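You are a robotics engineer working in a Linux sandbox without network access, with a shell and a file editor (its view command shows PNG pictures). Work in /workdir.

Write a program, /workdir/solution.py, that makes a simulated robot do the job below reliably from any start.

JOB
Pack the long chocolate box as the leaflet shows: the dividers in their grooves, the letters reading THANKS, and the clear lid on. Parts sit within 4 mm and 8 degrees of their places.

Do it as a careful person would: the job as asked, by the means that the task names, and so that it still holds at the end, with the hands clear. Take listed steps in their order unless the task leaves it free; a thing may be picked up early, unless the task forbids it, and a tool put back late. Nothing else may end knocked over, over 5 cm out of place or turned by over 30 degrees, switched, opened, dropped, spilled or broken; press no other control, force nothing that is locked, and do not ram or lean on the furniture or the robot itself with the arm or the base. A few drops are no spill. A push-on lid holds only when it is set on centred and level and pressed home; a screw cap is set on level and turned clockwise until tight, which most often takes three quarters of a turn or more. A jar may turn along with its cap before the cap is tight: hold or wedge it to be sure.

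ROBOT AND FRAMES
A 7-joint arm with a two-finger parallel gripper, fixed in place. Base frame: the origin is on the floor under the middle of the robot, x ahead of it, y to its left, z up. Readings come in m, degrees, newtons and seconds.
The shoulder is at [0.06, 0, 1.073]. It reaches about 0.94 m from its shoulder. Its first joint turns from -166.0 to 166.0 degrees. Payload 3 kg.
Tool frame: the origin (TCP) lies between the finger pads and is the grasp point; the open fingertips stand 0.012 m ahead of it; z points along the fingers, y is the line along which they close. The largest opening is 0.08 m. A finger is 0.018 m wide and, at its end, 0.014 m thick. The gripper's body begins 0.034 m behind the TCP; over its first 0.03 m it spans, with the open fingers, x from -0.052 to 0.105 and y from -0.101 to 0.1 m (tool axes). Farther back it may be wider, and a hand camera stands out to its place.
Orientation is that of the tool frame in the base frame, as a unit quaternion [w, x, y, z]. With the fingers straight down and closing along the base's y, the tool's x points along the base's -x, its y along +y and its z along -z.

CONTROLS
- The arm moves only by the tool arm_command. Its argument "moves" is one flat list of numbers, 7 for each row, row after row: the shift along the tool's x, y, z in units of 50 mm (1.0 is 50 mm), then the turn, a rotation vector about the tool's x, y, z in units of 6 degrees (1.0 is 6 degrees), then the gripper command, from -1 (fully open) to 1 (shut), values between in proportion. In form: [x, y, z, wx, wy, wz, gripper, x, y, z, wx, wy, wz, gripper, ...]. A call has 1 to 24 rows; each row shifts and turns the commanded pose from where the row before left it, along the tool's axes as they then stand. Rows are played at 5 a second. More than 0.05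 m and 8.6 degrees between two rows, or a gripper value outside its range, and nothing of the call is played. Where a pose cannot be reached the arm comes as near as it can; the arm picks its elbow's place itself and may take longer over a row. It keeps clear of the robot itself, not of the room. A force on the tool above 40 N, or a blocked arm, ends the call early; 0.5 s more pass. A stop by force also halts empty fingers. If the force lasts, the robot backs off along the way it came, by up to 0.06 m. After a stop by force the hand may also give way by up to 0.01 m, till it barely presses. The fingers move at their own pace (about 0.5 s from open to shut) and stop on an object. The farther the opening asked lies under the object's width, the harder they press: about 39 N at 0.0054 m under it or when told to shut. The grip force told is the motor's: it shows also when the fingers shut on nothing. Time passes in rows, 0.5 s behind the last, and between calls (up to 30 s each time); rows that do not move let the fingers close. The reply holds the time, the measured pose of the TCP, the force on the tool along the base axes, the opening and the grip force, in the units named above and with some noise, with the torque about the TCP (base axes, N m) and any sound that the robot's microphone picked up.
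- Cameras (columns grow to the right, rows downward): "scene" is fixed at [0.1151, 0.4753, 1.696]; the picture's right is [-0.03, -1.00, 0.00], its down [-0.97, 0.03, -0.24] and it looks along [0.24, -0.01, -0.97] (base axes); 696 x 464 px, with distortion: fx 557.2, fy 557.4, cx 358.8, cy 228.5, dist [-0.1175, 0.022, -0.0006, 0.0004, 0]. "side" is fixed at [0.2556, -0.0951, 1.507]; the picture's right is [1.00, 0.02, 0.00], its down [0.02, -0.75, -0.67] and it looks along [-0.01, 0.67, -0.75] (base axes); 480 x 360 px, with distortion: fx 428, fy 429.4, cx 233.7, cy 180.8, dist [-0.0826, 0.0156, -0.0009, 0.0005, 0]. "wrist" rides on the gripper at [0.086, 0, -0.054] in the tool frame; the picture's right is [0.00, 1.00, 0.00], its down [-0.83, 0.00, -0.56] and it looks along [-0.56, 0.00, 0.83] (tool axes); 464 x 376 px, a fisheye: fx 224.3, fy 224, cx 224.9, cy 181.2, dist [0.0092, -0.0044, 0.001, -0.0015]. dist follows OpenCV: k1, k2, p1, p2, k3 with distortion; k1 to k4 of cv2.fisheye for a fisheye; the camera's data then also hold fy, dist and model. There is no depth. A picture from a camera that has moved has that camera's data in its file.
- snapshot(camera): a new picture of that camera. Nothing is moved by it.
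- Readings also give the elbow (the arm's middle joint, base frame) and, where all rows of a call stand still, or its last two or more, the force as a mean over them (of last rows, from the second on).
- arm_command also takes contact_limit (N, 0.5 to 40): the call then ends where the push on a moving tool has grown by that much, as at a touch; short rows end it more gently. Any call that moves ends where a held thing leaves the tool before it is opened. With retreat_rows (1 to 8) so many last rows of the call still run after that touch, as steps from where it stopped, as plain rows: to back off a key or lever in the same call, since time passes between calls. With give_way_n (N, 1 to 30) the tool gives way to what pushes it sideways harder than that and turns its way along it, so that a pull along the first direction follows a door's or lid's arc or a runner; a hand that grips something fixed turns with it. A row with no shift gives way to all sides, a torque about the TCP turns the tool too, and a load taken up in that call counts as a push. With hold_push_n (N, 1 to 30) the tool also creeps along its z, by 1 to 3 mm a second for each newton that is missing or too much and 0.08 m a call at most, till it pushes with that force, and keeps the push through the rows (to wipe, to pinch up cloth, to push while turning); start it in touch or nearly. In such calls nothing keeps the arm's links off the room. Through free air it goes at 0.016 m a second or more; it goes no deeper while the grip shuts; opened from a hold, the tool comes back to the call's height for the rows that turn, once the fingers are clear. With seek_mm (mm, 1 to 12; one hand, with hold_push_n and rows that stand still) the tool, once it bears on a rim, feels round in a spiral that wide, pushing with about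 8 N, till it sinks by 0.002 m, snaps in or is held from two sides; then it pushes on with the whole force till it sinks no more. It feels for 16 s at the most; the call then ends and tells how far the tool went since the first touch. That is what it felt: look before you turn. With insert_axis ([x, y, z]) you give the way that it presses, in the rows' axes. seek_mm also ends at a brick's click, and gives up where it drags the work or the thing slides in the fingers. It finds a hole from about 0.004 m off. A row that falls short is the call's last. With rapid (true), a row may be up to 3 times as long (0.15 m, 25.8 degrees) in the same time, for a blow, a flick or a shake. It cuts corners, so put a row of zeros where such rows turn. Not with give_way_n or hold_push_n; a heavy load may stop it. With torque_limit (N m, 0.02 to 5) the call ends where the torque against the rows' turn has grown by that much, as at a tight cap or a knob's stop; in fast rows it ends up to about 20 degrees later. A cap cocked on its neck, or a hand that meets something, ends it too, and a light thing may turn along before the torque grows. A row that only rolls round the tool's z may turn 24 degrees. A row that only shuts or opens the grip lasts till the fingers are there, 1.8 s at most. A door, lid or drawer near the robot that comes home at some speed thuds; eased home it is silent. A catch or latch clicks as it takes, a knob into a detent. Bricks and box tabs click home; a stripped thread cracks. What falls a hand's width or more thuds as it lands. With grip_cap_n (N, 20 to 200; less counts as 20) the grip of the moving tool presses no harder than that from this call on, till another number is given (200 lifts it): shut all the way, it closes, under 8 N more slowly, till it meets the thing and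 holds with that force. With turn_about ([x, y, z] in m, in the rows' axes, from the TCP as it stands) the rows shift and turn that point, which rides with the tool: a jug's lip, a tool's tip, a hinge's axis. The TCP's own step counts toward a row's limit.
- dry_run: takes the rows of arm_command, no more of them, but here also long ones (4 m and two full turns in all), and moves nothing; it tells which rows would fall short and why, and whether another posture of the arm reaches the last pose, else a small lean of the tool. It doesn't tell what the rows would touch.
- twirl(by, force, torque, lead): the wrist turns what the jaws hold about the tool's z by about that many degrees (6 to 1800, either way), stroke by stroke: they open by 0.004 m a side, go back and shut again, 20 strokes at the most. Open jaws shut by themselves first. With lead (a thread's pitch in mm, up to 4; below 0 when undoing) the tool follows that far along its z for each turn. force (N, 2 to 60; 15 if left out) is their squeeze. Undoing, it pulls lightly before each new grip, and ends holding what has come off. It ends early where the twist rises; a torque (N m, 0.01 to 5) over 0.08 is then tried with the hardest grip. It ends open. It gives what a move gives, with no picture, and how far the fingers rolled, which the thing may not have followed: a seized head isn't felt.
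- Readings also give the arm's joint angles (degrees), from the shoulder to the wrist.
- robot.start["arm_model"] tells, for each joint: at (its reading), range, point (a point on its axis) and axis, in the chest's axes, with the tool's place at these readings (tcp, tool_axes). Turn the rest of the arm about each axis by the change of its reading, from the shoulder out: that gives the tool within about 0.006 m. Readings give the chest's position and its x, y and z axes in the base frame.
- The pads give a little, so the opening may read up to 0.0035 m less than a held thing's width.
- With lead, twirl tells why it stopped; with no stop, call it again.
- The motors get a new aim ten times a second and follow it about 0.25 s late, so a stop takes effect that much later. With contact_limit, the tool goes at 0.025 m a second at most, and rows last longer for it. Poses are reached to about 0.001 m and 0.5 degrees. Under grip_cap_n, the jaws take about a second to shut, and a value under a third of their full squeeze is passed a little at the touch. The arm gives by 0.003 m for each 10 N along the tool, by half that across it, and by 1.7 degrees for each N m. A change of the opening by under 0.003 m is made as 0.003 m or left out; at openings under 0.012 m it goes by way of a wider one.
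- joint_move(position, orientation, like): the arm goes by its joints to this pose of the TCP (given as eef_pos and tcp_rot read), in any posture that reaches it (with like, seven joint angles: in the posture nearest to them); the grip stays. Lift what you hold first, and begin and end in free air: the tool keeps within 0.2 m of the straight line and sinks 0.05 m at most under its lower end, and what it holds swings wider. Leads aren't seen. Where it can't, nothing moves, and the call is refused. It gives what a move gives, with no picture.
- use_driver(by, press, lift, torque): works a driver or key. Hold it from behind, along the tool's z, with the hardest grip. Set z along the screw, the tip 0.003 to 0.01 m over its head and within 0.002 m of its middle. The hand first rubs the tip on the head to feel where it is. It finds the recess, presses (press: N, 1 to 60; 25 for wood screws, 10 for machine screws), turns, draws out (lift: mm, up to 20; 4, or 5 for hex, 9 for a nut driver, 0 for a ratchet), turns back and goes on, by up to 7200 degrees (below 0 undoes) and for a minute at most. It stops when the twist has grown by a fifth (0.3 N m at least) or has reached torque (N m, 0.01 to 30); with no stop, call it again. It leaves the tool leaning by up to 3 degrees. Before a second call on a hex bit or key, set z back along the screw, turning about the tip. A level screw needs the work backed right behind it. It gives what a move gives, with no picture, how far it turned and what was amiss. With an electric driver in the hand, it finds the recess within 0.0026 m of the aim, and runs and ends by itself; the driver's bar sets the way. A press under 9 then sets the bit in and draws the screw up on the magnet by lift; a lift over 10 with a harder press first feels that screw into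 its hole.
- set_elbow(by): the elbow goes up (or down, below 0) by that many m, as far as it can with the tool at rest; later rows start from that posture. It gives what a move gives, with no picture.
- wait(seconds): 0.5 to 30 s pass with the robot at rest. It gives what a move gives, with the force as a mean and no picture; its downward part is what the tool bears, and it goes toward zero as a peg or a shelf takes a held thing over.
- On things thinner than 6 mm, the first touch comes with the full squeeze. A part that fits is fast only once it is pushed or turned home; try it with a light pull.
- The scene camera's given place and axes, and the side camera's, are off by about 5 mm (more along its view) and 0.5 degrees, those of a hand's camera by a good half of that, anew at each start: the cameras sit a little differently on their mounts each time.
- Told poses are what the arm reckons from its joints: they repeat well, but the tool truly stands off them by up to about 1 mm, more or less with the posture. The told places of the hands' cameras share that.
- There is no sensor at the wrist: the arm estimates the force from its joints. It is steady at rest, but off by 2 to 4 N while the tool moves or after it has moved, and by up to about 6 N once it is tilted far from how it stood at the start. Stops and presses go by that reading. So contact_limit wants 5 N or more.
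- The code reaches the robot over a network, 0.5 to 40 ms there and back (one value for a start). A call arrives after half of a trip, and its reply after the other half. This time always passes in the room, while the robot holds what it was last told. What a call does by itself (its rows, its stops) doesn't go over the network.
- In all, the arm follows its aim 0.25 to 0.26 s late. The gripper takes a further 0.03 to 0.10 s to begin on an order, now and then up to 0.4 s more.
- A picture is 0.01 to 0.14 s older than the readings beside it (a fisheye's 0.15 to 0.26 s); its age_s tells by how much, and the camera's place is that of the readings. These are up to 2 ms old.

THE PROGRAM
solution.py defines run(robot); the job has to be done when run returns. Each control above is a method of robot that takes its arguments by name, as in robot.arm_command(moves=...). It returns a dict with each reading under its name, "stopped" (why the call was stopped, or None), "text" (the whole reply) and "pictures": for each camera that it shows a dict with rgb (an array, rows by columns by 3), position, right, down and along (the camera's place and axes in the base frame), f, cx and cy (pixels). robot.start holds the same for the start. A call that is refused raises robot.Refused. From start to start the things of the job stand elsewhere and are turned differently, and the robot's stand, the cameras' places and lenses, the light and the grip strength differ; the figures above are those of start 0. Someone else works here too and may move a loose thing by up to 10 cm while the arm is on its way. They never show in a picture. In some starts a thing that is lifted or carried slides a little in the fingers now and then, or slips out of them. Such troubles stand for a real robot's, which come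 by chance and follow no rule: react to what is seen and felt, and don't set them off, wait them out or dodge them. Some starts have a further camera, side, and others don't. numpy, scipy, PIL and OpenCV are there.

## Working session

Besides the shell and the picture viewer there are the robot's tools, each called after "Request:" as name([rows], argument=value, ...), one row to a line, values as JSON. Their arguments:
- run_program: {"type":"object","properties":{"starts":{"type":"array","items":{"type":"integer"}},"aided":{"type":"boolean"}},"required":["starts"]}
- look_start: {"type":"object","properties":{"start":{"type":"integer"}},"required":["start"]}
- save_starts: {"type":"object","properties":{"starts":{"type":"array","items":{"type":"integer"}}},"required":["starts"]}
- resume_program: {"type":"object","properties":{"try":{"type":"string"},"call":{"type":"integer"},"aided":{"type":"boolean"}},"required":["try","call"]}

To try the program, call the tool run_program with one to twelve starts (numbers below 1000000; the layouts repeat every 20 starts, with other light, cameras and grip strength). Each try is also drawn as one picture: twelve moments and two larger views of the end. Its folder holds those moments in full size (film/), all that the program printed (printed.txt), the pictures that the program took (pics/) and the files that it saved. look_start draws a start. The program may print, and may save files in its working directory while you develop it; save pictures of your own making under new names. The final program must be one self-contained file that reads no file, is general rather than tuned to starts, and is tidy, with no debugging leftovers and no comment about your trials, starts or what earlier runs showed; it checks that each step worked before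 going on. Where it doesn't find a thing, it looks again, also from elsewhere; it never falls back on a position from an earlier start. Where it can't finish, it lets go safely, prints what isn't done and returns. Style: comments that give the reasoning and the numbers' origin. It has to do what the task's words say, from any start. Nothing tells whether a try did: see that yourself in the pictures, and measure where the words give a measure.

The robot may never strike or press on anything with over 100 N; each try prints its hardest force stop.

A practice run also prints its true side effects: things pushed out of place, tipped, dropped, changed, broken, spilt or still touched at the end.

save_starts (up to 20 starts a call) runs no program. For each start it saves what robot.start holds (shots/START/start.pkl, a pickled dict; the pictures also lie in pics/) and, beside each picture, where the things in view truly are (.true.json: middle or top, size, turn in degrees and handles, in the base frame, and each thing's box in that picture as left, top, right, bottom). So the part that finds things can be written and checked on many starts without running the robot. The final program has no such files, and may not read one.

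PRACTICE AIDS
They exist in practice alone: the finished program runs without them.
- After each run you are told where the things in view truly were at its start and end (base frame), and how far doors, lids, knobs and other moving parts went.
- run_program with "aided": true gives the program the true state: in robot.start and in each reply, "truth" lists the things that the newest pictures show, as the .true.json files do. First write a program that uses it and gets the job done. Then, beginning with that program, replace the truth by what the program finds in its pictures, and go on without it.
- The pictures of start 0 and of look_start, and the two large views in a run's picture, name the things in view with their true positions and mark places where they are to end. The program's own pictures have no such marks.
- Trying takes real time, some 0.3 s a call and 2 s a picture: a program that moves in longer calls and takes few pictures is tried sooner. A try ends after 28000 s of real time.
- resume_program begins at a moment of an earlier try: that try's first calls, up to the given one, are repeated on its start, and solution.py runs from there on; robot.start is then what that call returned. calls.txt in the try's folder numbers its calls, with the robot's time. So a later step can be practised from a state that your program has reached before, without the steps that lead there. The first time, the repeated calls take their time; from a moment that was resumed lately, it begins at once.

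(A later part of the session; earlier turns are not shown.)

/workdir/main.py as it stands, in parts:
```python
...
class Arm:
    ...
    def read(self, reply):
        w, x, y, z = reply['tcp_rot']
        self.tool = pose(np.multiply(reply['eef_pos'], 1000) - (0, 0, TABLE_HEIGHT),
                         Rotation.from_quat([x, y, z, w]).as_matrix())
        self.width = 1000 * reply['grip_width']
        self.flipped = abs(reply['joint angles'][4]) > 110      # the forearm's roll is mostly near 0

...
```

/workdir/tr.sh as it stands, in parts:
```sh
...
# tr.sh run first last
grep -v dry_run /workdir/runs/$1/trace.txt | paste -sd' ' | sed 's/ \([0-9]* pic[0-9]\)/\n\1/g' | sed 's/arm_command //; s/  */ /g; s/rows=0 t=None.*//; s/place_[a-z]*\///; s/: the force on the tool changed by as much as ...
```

Request:
run_program(starts=[200,201,202,203,204,205,206,207,208,209,210,211])

```text
start 200: the program ran to its end; ended at 606 s after 446 calls; force stops 0; side effects: none; picture: runs/033_start200/film.png
truly, at the start (base frame, m): long chocolate box middle [0.326, 0.519, 0.729], turned -64.0 degrees; card divider middle [0.198, 0.667, 0.743], turned -55.0 degrees; card divider middle [0.228, 0.687, 0.743], turned -55.0 degrees; card divider middle [0.257, 0.708, 0.743], turned -55.0 degrees; card divider middle [0.287, 0.728, 0.743], turned -55.0 degrees; card divider middle [0.316, 0.749, 0.743], turned -55.0 degrees; pink letter chocolate middle [0.316, 0.373, 0.732], turned 110.0 degrees; yellow letter chocolate middle [0.376, 0.279, 0.732], turned 66.0 degrees; green letter chocolate middle [0.336, 0.316, 0.732], turned 141.0 degrees; blue letter chocolate middle [0.167, 0.514, 0.732], turned 32.0 degrees; orange letter chocolate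 middle [0.463, 0.32, 0.74], turned 57.0 degrees; purple letter chocolate middle [0.57, 0.499, 0.732], turned -90.0 degrees; clear chocolate box lid middle [0.433, 0.598, 0.736], turned -39.0 degrees; divider rack middle [0.257, 0.708, 0.729], turned -55.0 degrees
truly, at the end (base frame, m): long chocolate box middle [0.319, 0.513, 0.729], turned -65.0 degrees; card divider middle [0.289, 0.578, 0.737], turned 25.0 degrees; card divider middle [0.304, 0.546, 0.737], turned -155.0 degrees; card divider middle [0.319, 0.513, 0.737], turned -155.0 degrees; card divider middle [0.334, 0.481, 0.737], turned -155.0 degrees; card divider middle [0.349, 0.448, 0.737], turned -155.0 degrees; pink letter chocolate middle [0.281, 0.594, 0.736], turned -65.0 degrees; yellow letter chocolate middle [0.297, 0.561, 0.736], turned 115.0 degrees; green letter chocolate middle [0.311, 0.53, 0.736], turned -65.0 degrees; blue letter chocolate middle [0.327, 0.498, 0.736], turned -63.0 degrees; orange letter chocolate middle [0.341, 0.466, 0.736], turned -65.0 degrees; purple letter chocolate middle [0.356, 0.433, 0.736], turned -64.0 degrees; clear chocolate box lid middle [0.318, 0.514, 0.74], turned -65.0 degrees; divider rack middle [0.256, 0.708, 0.729], turned -55.0 degrees; setting board middle [0.502, 0.368, 0.724], turned -45.0 degrees; chocolate leaflet middle [0.528, 0.737, 0.853], turned -46.0 degrees
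truly, parts that move: top small-parts cabinet drawer slides from 0 (shut) to 315 (open) mm: 0 at the start, 0 to 0 on the way, 0 at the end
Trouble: the divider did not go in.
The box is packed.

start 201: the program ran to its end; ended at 437 s after 353 calls; force stops 0; side effects: none; picture: runs/033_start201/film.png
truly, at the start (base frame, m): long chocolate box middle [0.374, 0.546, 0.729], turned -46.0 degrees; card divider middle [0.146, 0.606, 0.743], turned -25.0 degrees; card divider middle [0.161, 0.639, 0.743], turned -25.0 degrees; card divider middle [0.176, 0.671, 0.743], turned -25.0 degrees; card divider middle [0.191, 0.704, 0.743], turned -25.0 degrees; card divider middle [0.207, 0.737, 0.743], turned -25.0 degrees; pink letter chocolate middle [0.549, 0.302, 0.737], turned 141.0 degrees; yellow letter chocolate middle [0.44, 0.615, 0.732], turned -50.0 degrees; green letter chocolate middle [0.331, 0.331, 0.732], turned -80.0 degrees; blue letter chocolate middle [0.259, 0.374, 0.732], turned 19.0 degrees; orange letter chocolate middle [0.482, 0.43, 0.74], turned 62.0 degrees; purple letter chocolate middle [0.531, 0.534, 0.732], turned -119.0 degrees; clear chocolate box lid middle [0.272, 0.478, 0.736], turned 135.0 degrees; divider rack middle [0.176, 0.671, 0.729], turned -25.0 degrees
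truly, at the end (base frame, m): long chocolate box middle [0.38, 0.552, 0.729], turned -48.0 degrees; card divider middle [0.332, 0.604, 0.737], turned -137.0 degrees; card divider middle [0.357, 0.578, 0.737], turned -138.0 degrees; card divider middle [0.381, 0.552, 0.737], turned -138.0 degrees; card divider middle [0.405, 0.525, 0.737], turned -138.0 degrees; card divider middle [0.428, 0.499, 0.737], turned -138.0 degrees; pink letter chocolate middle [0.32, 0.616, 0.736], turned -48.0 degrees; yellow letter chocolate middle [0.344, 0.59, 0.736], turned -47.0 degrees; green letter chocolate middle [0.369, 0.566, 0.736], turned -47.0 degrees; blue letter chocolate middle [0.392, 0.538, 0.736], turned -47.0 degrees; orange letter chocolate middle [0.415, 0.513, 0.736], turned -48.0 degrees; purple letter chocolate middle [0.44, 0.485, 0.736], turned -48.0 degrees; clear chocolate box lid middle [0.38, 0.552, 0.74], turned 133.0 degrees; setting board middle [0.5, 0.367, 0.724], turned -48.0 degrees; divider rack middle [0.175, 0.671, 0.729], turned -25.0 degrees; chocolate leaflet middle [0.54, 0.719, 0.853], turned -46.0 degrees
truly, parts that move: top small-parts cabinet drawer slides from 0 (shut) to 315 (open) mm: 0 at the start, 0 to 0 on the way, 0 at the end
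The box is packed.

start 202: the program ran to its end; ended at 476 s after 371 calls; force stops 0; side effects: none; picture: runs/033_start202/film.png
truly, at the start (base frame, m): long chocolate box middle [0.061, 0.703, 0.729], turned 57.0 degrees; card divider middle [0.105, 0.545, 0.743], turned -32.0 degrees; card divider middle [0.124, 0.576, 0.743], turned -32.0 degrees; card divider middle [0.143, 0.606, 0.743], turned -32.0 degrees; card divider middle [0.163, 0.637, 0.743], turned -32.0 degrees; card divider middle [0.182, 0.667, 0.743], turned -32.0 degrees; pink letter chocolate middle [0.231, 0.572, 0.732], turned 83.0 degrees; yellow letter chocolate middle [0.449, 0.281, 0.738], turned 99.0 degrees; green letter chocolate middle [0.312, 0.501, 0.732], turned 12.0 degrees; blue letter chocolate middle [0.268, 0.378, 0.732], turned -72.0 degrees; orange letter chocolate middle [0.231, 0.429, 0.732], turned 36.0 degrees; purple letter chocolate middle [0.547, 0.508, 0.732], turned -171.0 degrees; clear chocolate box lid middle [0.363, 0.622, 0.736], turned -42.0 degrees; peach wrapping sheet middle [-0.35, 0.562, 0.62], its own corners [[-0.527, 0.562, 0.62], [-0.35, 0.385, 0.62], [-0.173, 0.562, 0.62], [-0.35, 0.739, 0.62]], 100% lying open; divider rack middle [0.143, 0.606, 0.729], turned -32.0 degrees
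truly, at the end (base frame, m): long chocolate box middle [0.057, 0.704, 0.729], turned 57.0 degrees; card divider middle [0.096, 0.764, 0.737], turned -33.0 degrees; card divider middle [0.076, 0.735, 0.737], turned -33.0 degrees; card divider middle [0.057, 0.705, 0.737], turned -33.0 degrees; card divider middle [0.038, 0.675, 0.737], turned -33.0 degrees; card divider middle [0.018, 0.645, 0.737], turned -33.0 degrees; pink letter chocolate middle [0.105, 0.779, 0.736], turned -123.0 degrees; yellow letter chocolate middle [0.086, 0.749, 0.736], turned -123.0 degrees; green letter chocolate middle [0.066, 0.718, 0.736], turned -123.0 degrees; blue letter chocolate middle [0.047, 0.689, 0.736], turned -123.0 degrees; orange letter chocolate middle [0.028, 0.66, 0.736], turned -124.0 degrees; purple letter chocolate middle [0.009, 0.63, 0.736], turned -122.0 degrees; clear chocolate box lid middle [0.057, 0.704, 0.74], turned 57.0 degrees; divider rack middle [0.144, 0.607, 0.729], turned -31.0 degrees; chocolate leaflet middle [0.434, 0.759, 0.853], turned -46.0 degrees
truly, parts that move: top small-parts cabinet drawer slides from 0 (shut) to 315 (open) mm: 0 at the start, 0 to 0 on the way, 0 at the end
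The box is packed.

start 203: the program ran to its end; ended at 544 s after 408 calls; force stops 1, the hardest at 40 N; side effects: none; picture: runs/033_start203/film.png
truly, at the start (base frame, m): long chocolate box middle [0.333, 0.165, 0.729], turned -87.0 degrees; card divider middle [0.279, 0.33, 0.743], turned -86.0 degrees; card divider middle [0.315, 0.332, 0.743], turned -86.0 degrees; card divider middle [0.351, 0.335, 0.743], turned -86.0 degrees; card divider middle [0.387, 0.337, 0.743], turned -86.0 degrees; card divider middle [0.423, 0.339, 0.743], turned -86.0 degrees; pink letter chocolate middle [0.396, -0.18, 0.736], turned 174.0 degrees; yellow letter chocolate middle [0.36, -0.017, 0.736], turned -90.0 degrees; green letter chocolate middle [0.424, 0.069, 0.732], turned -21.0 degrees; blue letter chocolate middle [0.456, 0.006, 0.732], turned -167.0 degrees; orange letter chocolate middle [0.291, -0.025, 0.732], turned -74.0 degrees; purple letter chocolate middle [0.262, 0.029, 0.732], turned 77.0 degrees; clear chocolate box lid middle [0.55, 0.151, 0.736], turned -87.0 degrees; divider rack middle [0.351, 0.335, 0.729], turned -86.0 degrees
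truly, at the end (base frame, m): long chocolate box middle [0.342, 0.164, 0.729], turned -87.0 degrees; card divider middle [0.338, 0.235, 0.737], turned -176.0 degrees; card divider middle [0.34, 0.199, 0.737], turned -177.0 degrees; card divider middle [0.342, 0.164, 0.737], turned -177.0 degrees; card divider middle [0.344, 0.128, 0.737], turned -177.0 degrees; card divider middle [0.346, 0.092, 0.737], turned -177.0 degrees; pink letter chocolate middle [0.338, 0.252, 0.736], turned -87.0 degrees; yellow letter chocolate middle [0.339, 0.217, 0.736], turned -86.0 degrees; green letter chocolate middle [0.342, 0.181, 0.736], turned -86.0 degrees; blue letter chocolate middle [0.345, 0.145, 0.736], turned -86.0 degrees; orange letter chocolate middle [0.345, 0.111, 0.736], turned -85.0 degrees; purple letter chocolate middle [0.348, 0.074, 0.736], turned 93.0 degrees; clear chocolate box lid middle [0.342, 0.164, 0.74], turned -87.0 degrees; divider rack middle [0.349, 0.334, 0.729], turned -87.0 degrees; setting board middle [0.43, -0.102, 0.724], turned -93.0 degrees; chocolate leaflet middle [0.699, 0.12, 0.853], turned -90.0 degrees
truly, parts that move: top small-parts cabinet drawer slides from 0 (shut) to 315 (open) mm: 0 at the start, 0 to 0 on the way, 0 at the end
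Trouble: the arm stopped: stopped in row 11: the force on the tool passed its limit at 40 N (the readings are from after the stop); the commanded pose is now the measured one.
The box is packed.

start 204: the program ran to its end; ended at 549 s after 436 calls; force stops 1, the hardest at 40 N; side effects: none; picture: runs/033_start204/film.png
truly, at the start (base frame, m): long chocolate box middle [0.419, 0.15, 0.729], turned -42.0 degrees; card divider middle [0.391, 0.324, 0.743], turned -92.0 degrees; card divider middle [0.427, 0.323, 0.743], turned -92.0 degrees; card divider middle [0.463, 0.322, 0.743], turned -92.0 degrees; card divider middle [0.499, 0.32, 0.743], turned -92.0 degrees; card divider middle [0.535, 0.319, 0.743], turned -92.0 degrees; pink letter chocolate middle [0.522, -0.034, 0.732], turned -86.0 degrees; yellow letter chocolate middle [0.396, -0.227, 0.737], turned 162.0 degrees; green letter chocolate middle [0.33, -0.177, 0.732], turned -90.0 degrees; blue letter chocolate middle [0.595, -0.068, 0.732], turned 64.0 degrees; orange letter chocolate middle [0.409, 0.013, 0.732], turned 148.0 degrees; purple letter chocolate middle [0.446, -0.111, 0.74], turned -152.0 degrees; clear chocolate box lid middle [0.589, 0.09, 0.736], turned -90.0 degrees; divider rack middle [0.463, 0.322, 0.729], turned -92.0 degrees; chocolate leaflet middle [0.745, 0.056, 0.853], turned -92.0 degrees
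truly, at the end (base frame, m): long chocolate box middle [0.423, 0.154, 0.729], turned -42.0 degrees; card divider middle [0.37, 0.201, 0.737], turned -131.0 degrees; card divider middle [0.396, 0.177, 0.737], turned -132.0 degrees; card divider middle [0.423, 0.153, 0.737], turned -132.0 degrees; card divider middle [0.45, 0.13, 0.737], turned -132.0 degrees; card divider middle [0.476, 0.106, 0.737], turned -132.0 degrees; pink letter chocolate middle [0.356, 0.212, 0.736], turned -42.0 degrees; yellow letter chocolate middle [0.383, 0.19, 0.736], turned -41.0 degrees; green letter chocolate middle [0.41, 0.165, 0.736], turned -41.0 degrees; blue letter chocolate middle [0.436, 0.141, 0.736], turned 139.0 degrees; orange letter chocolate middle [0.462, 0.118, 0.736], turned -41.0 degrees; purple letter chocolate middle [0.49, 0.094, 0.736], turned -42.0 degrees; clear chocolate box lid middle [0.423, 0.153, 0.74], turned -42.0 degrees; divider rack middle [0.464, 0.322, 0.729], turned -92.0 degrees; chocolate leaflet middle [0.745, 0.056, 0.853], turned -92.0 degrees; setting board middle [0.465, -0.145, 0.724], turned -90.0 degrees
truly, parts that move: top small-parts cabinet drawer slides from 0 (shut) to 315 (open) mm: 0 at the start, 0 to 0 on the way, 0 at the end
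Trouble: the fingers did not get the T.
Trouble: the arm stopped: stopped in row 13: the force on the tool passed its limit at 40 N (the readings are from after the stop); the commanded pose is now the measured one.
Trouble: the lid is not to be seen.
The box is packed.

start 205: the program ran to its end; ended at 450 s after 371 calls; force stops 1, the hardest at 40 N; side effects: none; picture: runs/033_start205/film.png
truly, at the start (base frame, m): long chocolate box middle [0.394, -0.182, 0.729], turned -65.0 degrees; card divider middle [0.523, -0.041, 0.743], turned -149.0 degrees; card divider middle [0.541, -0.072, 0.743], turned -149.0 degrees; card divider middle [0.56, -0.102, 0.743], turned -149.0 degrees; card divider middle [0.579, -0.133, 0.743], turned -149.0 degrees; card divider middle [0.598, -0.164, 0.743], turned -149.0 degrees; pink letter chocolate middle [0.151, -0.29, 0.732], turned -153.0 degrees; yellow letter chocolate middle [0.177, -0.229, 0.732], turned -4.0 degrees; green letter chocolate middle [0.271, -0.244, 0.732], turned 60.0 degrees; blue letter chocolate middle [0.381, -0.494, 0.732], turned -7.0 degrees; orange letter chocolate middle [0.217, -0.464, 0.736], turned -140.0 degrees; purple letter chocolate middle [0.395, -0.327, 0.732], turned 138.0 degrees; clear chocolate box lid middle [0.505, -0.32, 0.736], turned -131.0 degrees; divider rack middle [0.56, -0.102, 0.729], turned -149.0 degrees; chocolate leaflet middle [0.618, -0.443, 0.853], turned -135.0 degrees
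truly, at the end (base frame, m): long chocolate box middle [0.401, -0.181, 0.729], turned -66.0 degrees; card divider middle [0.372, -0.116, 0.737], turned -156.0 degrees; card divider middle [0.386, -0.149, 0.737], turned -156.0 degrees; card divider middle [0.401, -0.182, 0.737], turned -156.0 degrees; card divider middle [0.415, -0.214, 0.737], turned -155.0 degrees; card divider middle [0.43, -0.246, 0.737], turned -156.0 degrees; pink letter chocolate middle [0.365, -0.101, 0.736], turned -66.0 degrees; yellow letter chocolate middle [0.38, -0.132, 0.736], turned 114.0 degrees; green letter chocolate middle [0.393, -0.165, 0.736], turned -66.0 degrees; blue letter chocolate middle [0.407, -0.197, 0.736], turned -66.0 degrees; orange letter chocolate middle [0.423, -0.231, 0.736], turned -65.0 degrees; purple letter chocolate middle [0.438, -0.262, 0.736], turned 114.0 degrees; clear chocolate box lid middle [0.4, -0.181, 0.74], turned -66.0 degrees; divider rack middle [0.56, -0.101, 0.729], turned -149.0 degrees; chocolate leaflet middle [0.618, -0.443, 0.853], turned -135.0 degrees; setting board middle [0.257, -0.391, 0.724], turned -134.0 degrees
truly, parts that move: top small-parts cabinet drawer slides from 0 (shut) to 315 (open) mm: 0 at the start, 0 to 0 on the way, 0 at the end
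Trouble: the arm stopped: stopped in row 2: the force on the tool passed its limit at 40 N (the readings are from after the stop); the commanded pose is now the measured one.
The box is packed.

start 206: the program ran to its end; ended at 491 s after 391 calls; force stops 0; side effects: none; picture: runs/033_start206/film.png
truly, at the start (base frame, m): long chocolate box middle [0.535, 0.12, 0.729], turned -90.0 degrees; card divider middle [0.437, 0.369, 0.743], turned -82.0 degrees; card divider middle [0.473, 0.375, 0.743], turned -82.0 degrees; card divider middle [0.509, 0.38, 0.743], turned -82.0 degrees; card divider middle [0.544, 0.385, 0.743], turned -82.0 degrees; card divider middle [0.58, 0.391, 0.743], turned -82.0 degrees; pink letter chocolate middle [0.368, -0.005, 0.732], turned -161.0 degrees; yellow letter chocolate middle [0.4, 0.124, 0.732], turned 81.0 degrees; green letter chocolate middle [0.664, -0.18, 0.736], turned -97.0 degrees; blue letter chocolate middle [0.389, 0.252, 0.732], turned -28.0 degrees; orange letter chocolate middle [0.508, -0.177, 0.735], turned 179.0 degrees; purple letter chocolate middle [0.456, 0.064, 0.732], turned -81.0 degrees; clear chocolate box lid middle [0.633, 0.149, 0.736], turned -76.0 degrees; divider rack middle [0.509, 0.38, 0.729], turned -82.0 degrees; chocolate leaflet middle [0.799, 0.12, 0.853], turned -90.0 degrees; setting board middle [0.576, -0.088, 0.724], turned -97.0 degrees
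truly, at the end (base frame, m): long chocolate box middle [0.539, 0.118, 0.729], turned -90.0 degrees; card divider middle [0.539, 0.19, 0.737], turned -179.0 degrees; card divider middle [0.539, 0.154, 0.737], turned 180.0 degrees; card divider middle [0.539, 0.118, 0.737], turned -180.0 degrees; card divider middle [0.539, 0.083, 0.737], turned -179.0 degrees; card divider middle [0.54, 0.047, 0.737], turned -180.0 degrees; pink letter chocolate middle [0.539, 0.207, 0.736], turned -89.0 degrees; yellow letter chocolate middle [0.539, 0.171, 0.736], turned 90.0 degrees; green letter chocolate middle [0.539, 0.136, 0.736], turned -90.0 degrees; blue letter chocolate middle [0.539, 0.1, 0.736], turned -90.0 degrees; orange letter chocolate middle [0.539, 0.065, 0.736], turned -90.0 degrees; purple letter chocolate middle [0.54, 0.03, 0.736], turned -89.0 degrees; clear chocolate box lid middle [0.54, 0.119, 0.74], turned -90.0 degrees; setting board middle [0.576, -0.088, 0.724], turned -97.0 degrees; divider rack middle [0.508, 0.38, 0.729], turned -82.0 degrees; chocolate leaflet middle [0.799, 0.12, 0.853], turned -90.0 degrees
truly, parts that move: top small-parts cabinet drawer slides from 0 (shut) to 315 (open) mm: 0 at the start, 0 to 0 on the way, 0 at the end
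Trouble: the part slipped out of the fingers.
The box is packed.

start 207: the program ran to its end; ended at 522 s after 401 calls; force stops 0; side effects: none; picture: runs/033_start207/film.png
truly, at the start (base frame, m): long chocolate box middle [0.355, 0.545, 0.729], turned -58.0 degrees; card divider middle [0.183, 0.682, 0.743], turned -58.0 degrees; card divider middle [0.213, 0.701, 0.743], turned -58.0 degrees; card divider middle [0.243, 0.72, 0.743], turned -58.0 degrees; card divider middle [0.274, 0.739, 0.743], turned -58.0 degrees; card divider middle [0.304, 0.759, 0.743], turned -58.0 degrees; pink letter chocolate middle [0.225, 0.43, 0.732], turned -144.0 degrees; yellow letter chocolate middle [0.535, 0.49, 0.732], turned 102.0 degrees; green letter chocolate middle [0.339, 0.428, 0.732], turned -175.0 degrees; blue letter chocolate middle [0.528, 0.334, 0.74], turned -166.0 degrees; orange letter chocolate middle [0.219, 0.518, 0.732], turned 149.0 degrees; purple letter chocolate middle [0.301, 0.385, 0.732], turned 110.0 degrees; clear chocolate box lid middle [0.434, 0.622, 0.736], turned -45.0 degrees; divider rack middle [0.243, 0.72, 0.729], turned -58.0 degrees
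truly, at the end (base frame, m): long chocolate box middle [0.358, 0.545, 0.729], turned -58.0 degrees; card divider middle [0.32, 0.605, 0.737], turned -148.0 degrees; card divider middle [0.34, 0.575, 0.737], turned -148.0 degrees; card divider middle [0.358, 0.544, 0.737], turned -148.0 degrees; card divider middle [0.377, 0.515, 0.737], turned -147.0 degrees; card divider middle [0.396, 0.485, 0.737], turned -148.0 degrees; pink letter chocolate middle [0.311, 0.619, 0.736], turned -57.0 degrees; yellow letter chocolate middle [0.33, 0.59, 0.736], turned 123.0 degrees; green letter chocolate middle [0.349, 0.56, 0.736], turned -57.0 degrees; blue letter chocolate middle [0.367, 0.531, 0.736], turned -58.0 degrees; orange letter chocolate middle [0.387, 0.499, 0.736], turned -57.0 degrees; purple letter chocolate middle [0.407, 0.47, 0.736], turned 123.0 degrees; clear chocolate box lid middle [0.358, 0.545, 0.74], turned -58.0 degrees; divider rack middle [0.245, 0.721, 0.729], turned -58.0 degrees; setting board middle [0.469, 0.322, 0.724], turned -40.0 degrees; chocolate leaflet middle [0.548, 0.721, 0.853], turned -45.0 degrees
truly, parts that move: top small-parts cabinet drawer slides from 0 (shut) to 315 (open) mm: 0 at the start, 0 to 0 on the way, 0 at the end
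The box is packed.

start 208: the program ran to its end; ended at 501 s after 391 calls; force stops 0; side effects: none; picture: runs/033_start208/film.png
truly, at the start (base frame, m): long chocolate box middle [0.735, 0.12, 0.729], turned -90.0 degrees; card divider middle [0.686, 0.36, 0.743], turned -100.0 degrees; card divider middle [0.722, 0.354, 0.743], turned -100.0 degrees; card divider middle [0.757, 0.347, 0.743], turned -100.0 degrees; card divider middle [0.793, 0.341, 0.743], turned -100.0 degrees; card divider middle [0.828, 0.335, 0.743], turned -100.0 degrees; pink letter chocolate middle [0.594, 0.125, 0.732], turned -167.0 degrees; yellow letter chocolate middle [0.658, 0.018, 0.732], turned -141.0 degrees; green letter chocolate middle [0.656, 0.158, 0.732], turned 71.0 degrees; blue letter chocolate middle [0.63, -0.107, 0.736], turned 114.0 degrees; orange letter chocolate middle [0.55, -0.025, 0.732], turned 123.0 degrees; purple letter chocolate middle [0.627, 0.216, 0.732], turned 113.0 degrees; clear chocolate box lid middle [0.812, 0.152, 0.736], turned -88.0 degrees; setting board middle [0.749, -0.097, 0.724], turned -87.0 degrees
truly, at the end (base frame, m): long chocolate box middle [0.737, 0.117, 0.729], turned -90.0 degrees; card divider middle [0.737, 0.188, 0.737], turned 180.0 degrees; card divider middle [0.737, 0.152, 0.737], turned 180.0 degrees; card divider middle [0.737, 0.116, 0.737], turned 180.0 degrees; card divider middle [0.736, 0.081, 0.737], turned -180.0 degrees; card divider middle [0.736, 0.045, 0.737], turned 179.0 degrees; pink letter chocolate middle [0.738, 0.205, 0.736], turned -90.0 degrees; yellow letter chocolate middle [0.738, 0.169, 0.736], turned -90.0 degrees; green letter chocolate middle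 [0.737, 0.134, 0.736], turned -90.0 degrees; blue letter chocolate middle [0.737, 0.099, 0.736], turned 90.0 degrees; orange letter chocolate middle [0.737, 0.063, 0.736], turned -90.0 degrees; purple letter chocolate middle [0.737, 0.028, 0.736], turned 90.0 degrees; clear chocolate box lid middle [0.736, 0.117, 0.74], turned -90.0 degrees; setting board middle [0.749, -0.097, 0.724], turned -87.0 degrees; divider rack middle [0.755, 0.347, 0.729], turned -99.0 degrees; chocolate leaflet middle [0.986, 0.181, 0.853], turned -91.0 degrees
The box is packed.

start 209: the program ran to its end; ended at 601 s after 507 calls; force stops 0; side effects: none; picture: runs/033_start209/film.png
truly, at the start (base frame, m): long chocolate box middle [0.255, 0.561, 0.729], turned -51.0 degrees; card divider middle [0.021, 0.622, 0.743], turned -61.0 degrees; card divider middle [0.052, 0.639, 0.743], turned -61.0 degrees; card divider middle [0.084, 0.656, 0.743], turned -61.0 degrees; card divider middle [0.116, 0.674, 0.743], turned -61.0 degrees; card divider middle [0.147, 0.691, 0.743], turned -61.0 degrees; pink letter chocolate middle [0.631, 0.561, 0.732], turned 57.0 degrees; yellow letter chocolate middle [0.151, 0.459, 0.732], turned -134.0 degrees; green letter chocolate middle [0.484, 0.472, 0.74], turned 132.0 degrees; blue letter chocolate middle [0.277, 0.319, 0.732], turned 69.0 degrees; orange letter chocolate middle [0.231, 0.389, 0.732], turned 27.0 degrees; purple letter chocolate middle [0.441, 0.443, 0.74], turned 95.0 degrees; clear chocolate box lid middle [0.315, 0.629, 0.736], turned -40.0 degrees; setting board middle [0.452, 0.377, 0.724], turned -52.0 degrees; sealed wafer carton middle [0.754, 0.165, 0.791], turned -60.0 degrees
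truly, at the end (base frame, m): long chocolate box middle [0.26, 0.559, 0.729], turned -50.0 degrees; card divider middle [0.214, 0.614, 0.737], turned -140.0 degrees; card divider middle [0.237, 0.587, 0.737], turned -140.0 degrees; card divider middle [0.26, 0.559, 0.737], turned -140.0 degrees; card divider middle [0.283, 0.532, 0.737], turned -140.0 degrees; card divider middle [0.306, 0.504, 0.737], turned -140.0 degrees; pink letter chocolate middle [0.203, 0.627, 0.736], turned -49.0 degrees; yellow letter chocolate middle [0.226, 0.6, 0.736], turned -50.0 degrees; green letter chocolate middle [0.249, 0.573, 0.736], turned -50.0 degrees; blue letter chocolate middle [0.271, 0.545, 0.736], turned 130.0 degrees; orange letter chocolate middle [0.294, 0.517, 0.736], turned -50.0 degrees; purple letter chocolate middle [0.317, 0.492, 0.736], turned 130.0 degrees; clear chocolate box lid middle [0.259, 0.559, 0.74], turned -50.0 degrees; divider rack middle [0.082, 0.655, 0.729], turned -61.0 degrees; setting board middle [0.452, 0.377, 0.724], turned -52.0 degrees; chocolate leaflet middle [0.406, 0.766, 0.853], turned -49.0 degrees
truly, parts that move: top small-parts cabinet drawer slides from 0 (shut) to 315 (open) mm: 0 at the start, 0 to 0 on the way, 0 at the end
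Trouble: there is no way to take the T.
Trouble: there is no way to take the T.
Trouble: there is no way to take the T.
Trouble: there is no way to take the T.
Trouble: there is no way to take the T.
Trouble: the T is not to be seen.
The box is packed.

start 210: the program ran to its end; ended at 431 s after 351 calls; force stops 0; side effects: none; picture: runs/033_start210/film.png
truly, at the start (base frame, m): long chocolate box middle [0.343, 0.461, 0.729], turned 138.0 degrees; card divider middle [0.195, 0.625, 0.743], turned -51.0 degrees; card divider middle [0.223, 0.647, 0.743], turned -51.0 degrees; card divider middle [0.251, 0.67, 0.743], turned -51.0 degrees; card divider middle [0.279, 0.693, 0.743], turned -51.0 degrees; card divider middle [0.306, 0.715, 0.743], turned -51.0 degrees; pink letter chocolate middle [0.616, 0.371, 0.74], turned 111.0 degrees; yellow letter chocolate middle [0.359, 0.315, 0.732], turned -71.0 degrees; green letter chocolate middle [0.541, 0.43, 0.74], turned 53.0 degrees; blue letter chocolate middle [0.45, 0.24, 0.732], turned -27.0 degrees; orange letter chocolate middle [0.513, 0.36, 0.74], turned 16.0 degrees; purple letter chocolate middle [0.294, 0.361, 0.732], turned -76.0 degrees; clear chocolate box lid middle [0.432, 0.567, 0.736], turned -37.0 degrees; divider rack middle [0.251, 0.67, 0.729], turned -51.0 degrees
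truly, at the end (base frame, m): long chocolate box middle [0.347, 0.463, 0.729], turned 138.0 degrees; card divider middle [0.295, 0.511, 0.737], turned -132.0 degrees; card divider middle [0.321, 0.487, 0.737], turned -132.0 degrees; card divider middle [0.347, 0.463, 0.737], turned -132.0 degrees; card divider middle [0.373, 0.439, 0.737], turned -132.0 degrees; card divider middle [0.4, 0.415, 0.737], turned -133.0 degrees; pink letter chocolate middle [0.281, 0.523, 0.736], turned -43.0 degrees; yellow letter chocolate middle [0.308, 0.498, 0.736], turned -42.0 degrees; green letter chocolate middle [0.334, 0.474, 0.736], turned -42.0 degrees; blue letter chocolate middle [0.361, 0.451, 0.736], turned -43.0 degrees; orange letter chocolate middle [0.387, 0.427, 0.736], turned -42.0 degrees; purple letter chocolate middle [0.413, 0.402, 0.736], turned -42.0 degrees; clear chocolate box lid middle [0.347, 0.463, 0.74], turned -42.0 degrees; setting board middle [0.546, 0.349, 0.724], turned -42.0 degrees; divider rack middle [0.25, 0.67, 0.729], turned -51.0 degrees; chocolate leaflet middle [0.592, 0.671, 0.853], turned -46.0 degrees
The box is packed.

start 211: the program ran to its end; ended at 604 s after 493 calls; force stops 2, the hardest at 40 N; side effects: none; picture: runs/033_start211/film.png
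truly, at the start (base frame, m): long chocolate box middle [0.29, 0.528, 0.729], turned -44.0 degrees; card divider middle [0.059, 0.622, 0.743], turned -43.0 degrees; card divider middle [0.084, 0.649, 0.743], turned -43.0 degrees; card divider middle [0.108, 0.675, 0.743], turned -43.0 degrees; card divider middle [0.133, 0.701, 0.743], turned -43.0 degrees; card divider middle [0.158, 0.727, 0.743], turned -43.0 degrees; pink letter chocolate middle [0.5, 0.456, 0.74], turned -106.0 degrees; yellow letter chocolate middle [0.331, 0.333, 0.736], turned 139.0 degrees; green letter chocolate middle [0.276, 0.369, 0.732], turned -172.0 degrees; blue letter chocolate middle [0.13, 0.488, 0.732], turned 33.0 degrees; orange letter chocolate middle [0.519, 0.385, 0.74], turned 117.0 degrees; purple letter chocolate middle [0.182, 0.413, 0.732], turned 10.0 degrees; clear chocolate box lid middle [0.325, 0.624, 0.736], turned -42.0 degrees; setting board middle [0.449, 0.373, 0.724], turned -51.0 degrees; sealed wafer carton middle [0.754, 0.165, 0.791], turned -60.0 degrees
truly, at the end (base frame, m): long chocolate box middle [0.293, 0.528, 0.729], turned -43.0 degrees; card divider middle [0.241, 0.577, 0.737], turned -133.0 degrees; card divider middle [0.267, 0.552, 0.737], turned -133.0 degrees; card divider middle [0.293, 0.528, 0.737], turned -133.0 degrees; card divider middle [0.319, 0.503, 0.737], turned -133.0 degrees; card divider middle [0.345, 0.479, 0.737], turned -133.0 degrees; pink letter chocolate middle [0.229, 0.588, 0.736], turned -43.0 degrees; yellow letter chocolate middle [0.255, 0.564, 0.736], turned 138.0 degrees; green letter chocolate middle [0.28, 0.539, 0.736], turned -43.0 degrees; blue letter chocolate middle [0.306, 0.516, 0.736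], turned -43.0 degrees; orange letter chocolate middle [0.332, 0.492, 0.736], turned -43.0 degrees; purple letter chocolate middle [0.357, 0.467, 0.736], turned -43.0 degrees; clear chocolate box lid middle [0.325, 0.628, 0.736], turned -41.0 degrees; chocolate leaflet middle [0.402, 0.782, 0.853], turned -44.0 degrees; divider rack middle [0.108, 0.675, 0.729], turned -43.0 degrees; setting board middle [0.449, 0.373, 0.724], turned -51.0 degrees
truly, parts that move: top small-parts cabinet drawer slides from 0 (shut) to 315 (open) mm: 0 at the start, 0 to 0 on the way, 0 at the end
Trouble: the arm refused: it found no way there; nothing moved.
Trouble: the arm refused: it found no way there; nothing moved.
Trouble: the arm refused: it found no way there; nothing moved.
Trouble: the arm refused: it found no way there; nothing moved.
Trouble: the arm refused: it found no way there; nothing moved.
Trouble: the arm refused: it found no way there; nothing moved.
Trouble: the arm stopped: stopped in row 8: the force on the tool passed its limit at 40 N (the readings are from after the stop); the commanded pose is now the measured one.
Trouble: the arm stopped: stopped in row 4: the force on the tool passed its limit at 40 N (the readings are from after the stop); the commanded pose is now the measured one.
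Trouble: the part slipped out of the fingers.
Trouble: the arm refused: -1.5125000000000002 is not a number from -1 to 1.
Trouble: the arm refused: -1.5125000000000002 is not a number from -1 to 1.
Trouble: the arm refused: -1.5125000000000002 is not a number from -1 to 1.
Trouble: the arm refused: -1.5125000000000002 is not a number from -1 to 1.
Not done: the lid.
```

```bash
cd /workdir && for s in 203 204 205 211; do echo == $s; grep -v "dry_run\|  miss" runs/033_start$s/trace.txt | grep -B4 -A2 "passed its limit" | sed 's/arm_command //; s/place_[a-z]*\///; s/(the readings.*//; s/rows=0 t=None.*//' | cut -c1-230; done; echo; for f in runs/033_*/trace.txt; do python - $f <<'E'
import re,sys
t=open(sys.argv[1]).read(); J=[(abs(float(a)),float(b)) for a,b in re.findall(r'J5=\[([-\d.]+), ([-\d.]+)\]',t)]
print(sys.argv[1][9:17],'max J5',max(J),'min J6',min(j[1] for j in J),'joint_moves',t.count('joint_move'),'short',t.count('would fall'))
E
done
```

```text
== 203
364 pic73 snapshot fetch_lid/slide_lid/look_over/look_from 
365 pic73 fetch_lid/slide_lid/move rows=3 t=484.4 p=[0.5499, 0.1518, 0.7704] f=[1.0, 0.1, 2.2] w=0.05 J5=[37.2, 24.0]   
366 pic73 fetch_lid/slide_lid/move rows=3 t=485.6 p=[0.5506, 0.1514, 0.7656] f=[1.3, 0.4, 2.8] w=0.05 J5=[37.7, 23.6]   
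367 pic73 fetch_lid/slide_lid/move rows=9 t=487.9 p=[0.55, 0.1517, 0.7641] f=[-1.0, -0.7, 10.7] w=0.05 J5=[37.8, 23.5]   
368 pic73 fetch_lid/slide_lid/move rows=13 t=490.6 p=[0.5263, 0.1604, 0.7645] f=[-0.1, -0.3, 0.7] w=0.05 J5=[38.3, 21.3] stopped in row 11: the force on the tool passed its limit at 40 N 
369 pic73 fetch_lid/slide_lid/plan_slide/survey/move rows=2 t=491.5 p=[0.5261, 0.1603, 0.7916] f=[-1.0, 1.2, -0.4] w=0.05 J5=[34.0, 23.7]   
371 pic73 fetch_lid/slide_lid/plan_slide/survey/look_from/go/move rows=11 t=494.3 p=[0.3248, 0.2723, 1.0302] f=[-0.7, 1.2, 2.2] w=0.05 J5=[-4.6, 69.6]   
== 204
381 pic76 snapshot fetch_lid/slide_lid/look_over/look_from 
382 pic76 fetch_lid/slide_lid/move rows=4 t=474.2 p=[0.5892, 0.0902, 0.7702] f=[1.9, 0.4, -0.6] w=0.05 J5=[-13.6, 22.0]   
383 pic76 fetch_lid/slide_lid/move rows=3 t=475.3 p=[0.5894, 0.09, 0.7649] f=[1.6, -0.6, 0.0] w=0.05 J5=[-13.8, 21.5]   
384 pic76 fetch_lid/slide_lid/move rows=9 t=477.8 p=[0.5903, 0.0902, 0.764] f=[0.7, 1.1, 8.7] w=0.05 J5=[-13.6, 21.6]   
385 pic76 fetch_lid/slide_lid/move rows=13 t=481.2 p=[0.5619, 0.0768, 0.7647] f=[1.4, -0.2, 0.1] w=0.05 J5=[-14.0, 18.4] stopped in row 13: the force on the tool passed its limit at 40 N 
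386 pic76 fetch_lid/slide_lid/plan_slide/survey/move rows=2 t=482.1 p=[0.5618, 0.0773, 0.7914] f=[0.6, -0.6, -0.3] w=0.05 J5=[-12.4, 21.4]   
388 pic76 fetch_lid/slide_lid/plan_slide/survey/look_from/go/move rows=15 t=485.7 p=[0.3174, 0.279, 1.0297] f=[1.1, 1.6, -1.2] w=0.05 J5=[15.6, 71.4]   
== 205
327 pic69 snapshot fetch_lid/slide_lid/look_over/look_from 
328 pic69 fetch_lid/slide_lid/move rows=4 t=391.7 p=[0.5051, -0.3199, 0.7712] f=[0.4, 0.8, -0.5] w=0.05 J5=[54.5, 36.7]   
329 pic69 fetch_lid/slide_lid/move rows=3 t=392.8 p=[0.5053, -0.3198, 0.7662] f=[0.3, 0.4, -0.2] w=0.05 J5=[54.9, 36.3]   
330 pic69 fetch_lid/slide_lid/move rows=9 t=395.1 p=[0.5064, -0.3198, 0.7645] f=[-1.5, 2.4, 7.6] w=0.05 J5=[55.2, 36.2]   
331 pic69 fetch_lid/slide_lid/move rows=6 t=396.0 p=[0.5067, -0.3196, 0.7648] f=[-0.4, 1.3, -0.5] w=0.05 J5=[55.1, 36.3] stopped in row 2: the force on the tool passed its limit at 40 N 
332 pic69 fetch_lid/slide_lid/plan_slide/survey/move rows=2 t=396.9 p=[0.5064, -0.3199, 0.7919] f=[0.3, 0.5, -2.0] w=0.05 J5=[51.7, 37.8]   
334 pic69 fetch_lid/slide_lid/plan_slide/survey/look_from/go/move rows=11 t=399.7 p=[0.4194, -0.1189, 1.0293] f=[0.3, -0.7, -0.8] w=0.05 J5=[32.3, 79.1]   
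== 211
399 pic75 fetch_lid/slide_lid/look_over/look_from/go/move rows=11 t=537.3 p=[0.359, 0.6605, 0.7944] f=[-0.7, -0.3, -1.1] w=0.0502 J5=[7.8, 47.6]   
400 pic76 snapshot fetch_lid/slide_lid/look_over/look_from 
401 pic76 fetch_lid/slide_lid/move rows=4 t=538.7 p=[0.3275, 0.624, 0.7718] f=[-0.7, 0.4, -0.6] w=0.0502 J5=[9.6, 38.9]   
402 pic76 fetch_lid/slide_lid/move rows=3 t=539.9 p=[0.3274, 0.6243, 0.7669] f=[-1.2, -0.5, 0.7] w=0.0502 J5=[9.6, 38.6]   
403 pic76 fetch_lid/slide_lid/move rows=9 t=541.9 p=[0.3273, 0.6247, 0.7656] f=[-1.4, 0.5, 1.1] w=0.0502 J5=[9.5, 38.6] stopped in row 8: the force on the tool passed its limit at 40 N 
404 pic76 fetch_lid/slide_lid/plan_slide/survey/move rows=2 t=542.9 p=[0.3276, 0.6254, 0.792] f=[0.6, -0.2, -0.8] w=0.0502 J5=[9.0, 40.6]   
406 pic76 fetch_lid/slide_lid/plan_slide/survey/look_from/go/move rows=13 t=546.1 p=[0.062, 0.5218, 1.0298] f=[1.6, 1.6, -2.4] w=0.0502 J5=[4.3, 73.2]   
--
417 pic80 snapshot fetch_lid/slide_lid/look_over/look_from 
418 pic80 fetch_lid/slide_lid/move rows=4 t=559.3 p=[0.326, 0.6244, 0.7705] f=[0.7, -0.1, 1.0] w=0.0502 J5=[6.8, 38.5]   
419 pic80 fetch_lid/slide_lid/move rows=3 t=560.4 p=[0.3261, 0.6243, 0.7657] f=[0.5, -1.2, 0.5] w=0.0502 J5=[6.9, 38.1]   
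420 pic80 fetch_lid/slide_lid/move rows=9 t=562.8 p=[0.3262, 0.6246, 0.7655] f=[-2.0, -2.6, 10.3] w=0.0502 J5=[7.0, 38.3]   
421 pic80 fetch_lid/slide_lid/move rows=5 t=563.9 p=[0.3259, 0.6245, 0.7659] f=[-0.6, 1.2, 0.6] w=0.0502 J5=[6.8, 38.1] stopped in row 4: the force on the tool passed its limit at 40 N 
422 pic80 fetch_lid/slide_lid/plan_slide/survey/move rows=2 t=564.9 p=[0.3264, 0.6241, 0.7912] f=[-0.2, -0.1, -1.0] w=0.0502 J5=[6.4, 40.0]   
424 pic80 fetch_lid/slide_lid/plan_slide/survey/look_from/go/move rows=13 t=568.1 p=[0.0611, 0.5228, 1.0299] f=[0.3, 1.3, 0.2] w=0.0502 J5=[3.7, 73.5]   

start200 max J5 (51.1, 15.9) min J6 0.0 joint_moves 0 short 0
start201 max J5 (49.0, 42.9) min J6 0.0 joint_moves 0 short 0
start202 max J5 (36.1, 41.8) min J6 0.0 joint_moves 0 short 0
start203 max J5 (96.3, 23.5) min J6 -19.0 joint_moves 0 short 0
start204 max J5 (76.9, 14.2) min J6 -13.4 joint_moves 0 short 0
start205 max J5 (113.1, 29.9) min J6 -8.9 joint_moves 0 short 0
start206 max J5 (56.3, 34.1) min J6 -6.6 joint_moves 0 short 0
start207 max J5 (38.1, 20.7) min J6 0.0 joint_moves 0 short 0
start208 max J5 (49.6, 44.7) min J6 0.0 joint_moves 0 short 0
start209 max J5 (64.6, 21.6) min J6 0.0 joint_moves 0 short 0
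start210 max J5 (51.9, 31.2) min J6 0.0 joint_moves 0 short 0
start211 max J5 (137.5, 5.2) min J6 -28.6 joint_moves 7 short 0
```

```bash
cd /workdir && grep -v "dry_run\|  miss" runs/033_start211/trace.txt | sed 's/arm_command //; s/place_[a-z]*\///; s/(the readings.*//; s/rows=0 t=None.*//; s/f=\[[^]]*\]//' | awk '$1>=150' | grep -n "" | awk -F: '{print}' | grep -B14 -A12 -m1 "joint_move" | cut -c1-200; grep -c "" runs/033_start211/calls.txt; grep "joint_move" runs/033_start211/trace.txt | cut -c1-220;  grep "joint_move" runs/033_start211/calls.txt; grep -v "dry_run\|  miss" runs/033_start211/trace.txt | tail -12 | cut -c1-220
```

```text
5:155 pic32 snapshot insert 
6:156 pic32 insert/move rows=24 t=201.7 p=[0.2287, 0.5911, 0.7634]  w=0.0291 J5=[-30.2, 33.7]   
7:157 pic32 insert/move rows=13 t=204.8 p=[0.2281, 0.5891, 0.7521]  w=0.0291 J5=[-29.3, 32.1]   
8:158 pic32 insert/release/set_opening rows=2 t=205.8 p=[0.2281, 0.5891, 0.752]  w=0.0381 J5=[-29.3, 32.1]   
9:159 pic32 insert/release/lift/move rows=4 t=207.1 p=[0.2278, 0.5888, 0.7955]  w=0.0381 J5=[-26.9, 35.6]   
10:161 pic32 shows/look_over/look_from/go/move rows=3 t=208.3 p=[0.2156, 0.6488, 0.7958]  w=0.0381 J5=[-26.5, 42.2]   
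11:162 pic33 snapshot shows/look_over/look_from 
12:163 pic33 fetch_letter/set_opening rows=2 t=210.2 p=[0.2159, 0.6486, 0.7958]  w=0.0797 J5=[-26.5, 42.2]   
13:165 pic33 fetch_letter/measure_letter/close_views/look_from/go/move rows=13 t=213.4 p=[0.364, 0.3994, 0.81]  w=0.0797 J5=[-20.1, 23.9]   
14:166 pic34 snapshot fetch_letter/measure_letter/close_views/look_from 
15:168 pic34 fetch_letter/measure_letter/close_views/look_from/go/move rows=5 t=215.4 p=[0.2612, 0.3599, 0.8103]  w=0.0797 J5=[-19.5, 16.6]   
16:169 pic35 snapshot fetch_letter/measure_letter/close_views/look_from 
17:170 pic35 fetch_letter/take_letter/set_opening rows=2 t=218.8 p=[0.2615, 0.36, 0.8103]  w=0.0418 J5=[-19.5, 16.6]   
18:172 pic35 fetch_letter/take_letter/look_over/look_from/go/move rows=7 t=220.9 p=[0.2909, 0.3642, 0.7952]  w=0.0418 J5=[-114.9, -2.7]   
19:173 pic35 joint_move fetch_letter/take_letter/look_over/look_from/go/unflip rows=0 t=224.4 p=[0.247, 0.2957, 1.1001]  w=0.0418 J5=[0.7, 67.9]   
20:175 pic35 fetch_letter/take_letter/look_over/look_from/go/move rows=16 t=228.3 p=[0.2909, 0.3641, 0.7944]  w=0.0418 J5=[-114.1, -2.6]   
21:176 pic36 snapshot fetch_letter/take_letter/look_over/look_from 
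22:177 pic36 fetch_letter/take_letter/pick/move rows=4 t=229.8 p=[0.3282, 0.3305, 0.7718]  w=0.0418 J5=[-129.5, -0.6]   
23:178 pic36 fetch_letter/take_letter/pick/move rows=6 t=231.6 p=[0.3278, 0.3306, 0.7485]  w=0.0418 J5=[-133.5, 2.8]   
24:179 pic36 fetch_letter/take_letter/pick/take/set_opening rows=2 t=233.1 p=[0.3277, 0.3306, 0.7485]  w=0.0291 J5=[-133.5, 2.8]   
25:180 pic36 fetch_letter/take_letter/lift/move rows=5 t=234.7 p=[0.3273, 0.3305, 0.7946]  w=0.0291 J5=[-124.5, -4.4]   
26:181 pic36 joint_move recover/put_back/set_down/lower/go/unflip rows=0 t=239.4 p=[0.2798, 0.272, 1.1003]  w=0.0291 J5=[0.5, 68.0]   
27:183 pic36 recover/put_back/set_down/lower/go/move rows=13 t=243.1 p=[0.3268, 0.3317, 0.7949]  w=0.0291 J5=[-68.0, -24.1]   
28:184 pic36 recover/put_back/set_down/lower/move rows=2 t=244.1 p=[0.3273, 0.3307, 0.7638]  w=0.0291 J5=[-55.7, -28.6]   
29:185 pic36 recover/put_back/set_down/lower/move rows=6 t=245.8 p=[0.3275, 0.3313, 0.752]  w=0.0291 J5=[-47.7, -28.6]   
30:186 pic36 recover/put_back/set_down/release/set_opening rows=2 t=247.4 p=[0.3274, 0.3312, 0.752]  w=0.0422 J5=[-47.7, -28.6]   
31:187 pic36 recover/put_back/set_down/release/lift/move rows=4 t=248.8 p=[0.3276, 0.331, 0.7929]  w=0.0422 J5=[-55.9, -19.5]   
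450
173 pic35 joint_move place_letter/fetch_letter/take_letter/look_over/look_from/go/unflip rows=0 t=224.4 p=[0.247, 0.2957, 1.1001] f=[-0.4, 1.6, -0.1] w=0.0418 J5=[0.7, 67.9]   
181 pic36 joint_move recover/put_back/set_down/lower/go/unflip rows=0 t=239.4 p=[0.2798, 0.272, 1.1003] f=[0.7, -0.2, -0.3] w=0.0291 J5=[0.5, 68.0]   
198 pic38 joint_move place_letter/fetch_letter/take_letter/look_over/look_from/go/unflip rows=0 t=262.5 p=[0.2476, 0.2951, 1.0999] f=[0.2, 1.0, -0.7] w=0.042 J5=[0.9, 67.7]   
206 pic39 joint_move recover/put_back/set_down/lower/go/unflip rows=0 t=277.3 p=[0.2813, 0.271, 1.1003] f=[-0.5, -0.4, -0.6] w=0.0291 J5=[0.6, 68.0]   
209 pic39 joint_move recover/put_back/set_down/lower/go/unflip rows=0 t=286.0 p=[0.2808, 0.2714, 1.0995] f=[0.3, 0.9, -0.9] w=0.0291 J5=[0.5, 67.9]   
212 pic39 joint_move recover/put_back/set_down/lower/go/unflip rows=0 t=294.1 p=[0.281, 0.2716, 1.1004] f=[1.8, 0.6, -1.0] w=0.0291 J5=[0.6, 67.9]   
220 pic39 joint_move place_letter/fetch_letter/measure_letter/close_views/look_from/go/unflip rows=0 t=308.1 p=[0.2805, 0.2708, 1.1] f=[-0.1, 0.6, 1.3] w=0.0797 J5=[0.7, 67.9]   
173 224.4 s joint_move
181 239.4 s joint_move
198 262.5 s joint_move
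206 277.3 s joint_move
209 286.0 s joint_move
212 294.1 s joint_move
220 308.1 s joint_move
438 pic84 arm_command place_lid/fetch_lid/slide_lid/move rows=9 t=585.4 p=[0.3262, 0.6252, 0.7656] f=[-0.8, -0.9, 6.2] w=0.0502 J5=[10.0, 38.4]   
439 pic84 arm_command place_lid/fetch_lid/slide_lid/move rows=6 t=587.1 p=[0.3184, 0.6144, 0.7655] f=[2.2, 2.1, 9.0] w=0.0502 J5=[9.6, 36.4]   
440 pic84 arm_command place_lid/fetch_lid/slide_lid/lift/move rows=4 t=588.5 p=[0.3182, 0.6132, 0.7922] f=[-0.3, 0.1, 0.0] w=0.0502 J5=[9.1, 38.7]   
441 pic84 arm_command place_lid/fetch_lid/set_opening rows=2 t=589.6 p=[0.3182, 0.6133, 0.7922] f=[-0.3, 0.2, 0.0] w=0.0602 J5=[9.1, 38.7]   
443 pic84 arm_command place_lid/fetch_lid/look_over/look_from/go/move rows=16 t=593.4 p=[0.2783, 0.6459, 0.7934] f=[0.5, -0.6, -0.2] w=0.0602 J5=[-10.4, 41.3]   
444 pic85 snapshot place_lid/fetch_lid/look_over/look_from rows=0 t=None p=None f=None w=None J5=[0, 0]   
445 pic85 arm_command place_lid/fetch_lid/pick/move rows=4 t=594.9 p=[0.3175, 0.6147, 0.7715] f=[1.6, 0.7, 0.1] w=0.0602 J5=[-9.0, 37.0]   
446 pic85 arm_command place_lid/fetch_lid/pick/move rows=6 t=596.6 p=[0.3176, 0.6149, 0.7476] f=[-0.7, 0.4, 0.2] w=0.0602 J5=[-9.5, 35.4]   
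447 pic85 arm_command place_lid/fetch_lid/pick/take/set_opening rows=2 t=598.0 p=[0.3176, 0.6149, 0.7476] f=[-0.8, 1.3, -0.1] w=0.0505 J5=[-9.5, 35.4]   
448 pic85 arm_command place_lid/fetch_lid/lift/move rows=5 t=599.8 p=[0.3181, 0.6153, 0.795] f=[-0.2, 0.3, -0.7] w=0.0405 J5=[-9.1, 39.1] stopped in row 5: the held thing left the tool; the commanded pose is now the meas
449 pic85 arm_command let_go/release/set_opening rows=2 t=602.6 p=[0.318, 0.6153, 0.795] f=[-0.1, 0.3, -0.6] w=0.0525 J5=[-9.1, 39.1]   
450 pic85 arm_command let_go/release/lift/move rows=3 t=603.8 p=[0.3179, 0.6151, 0.8151] f=[0.7, 1.2, 0.2] w=0.0525 J5=[-8.9, 40.7]   
```

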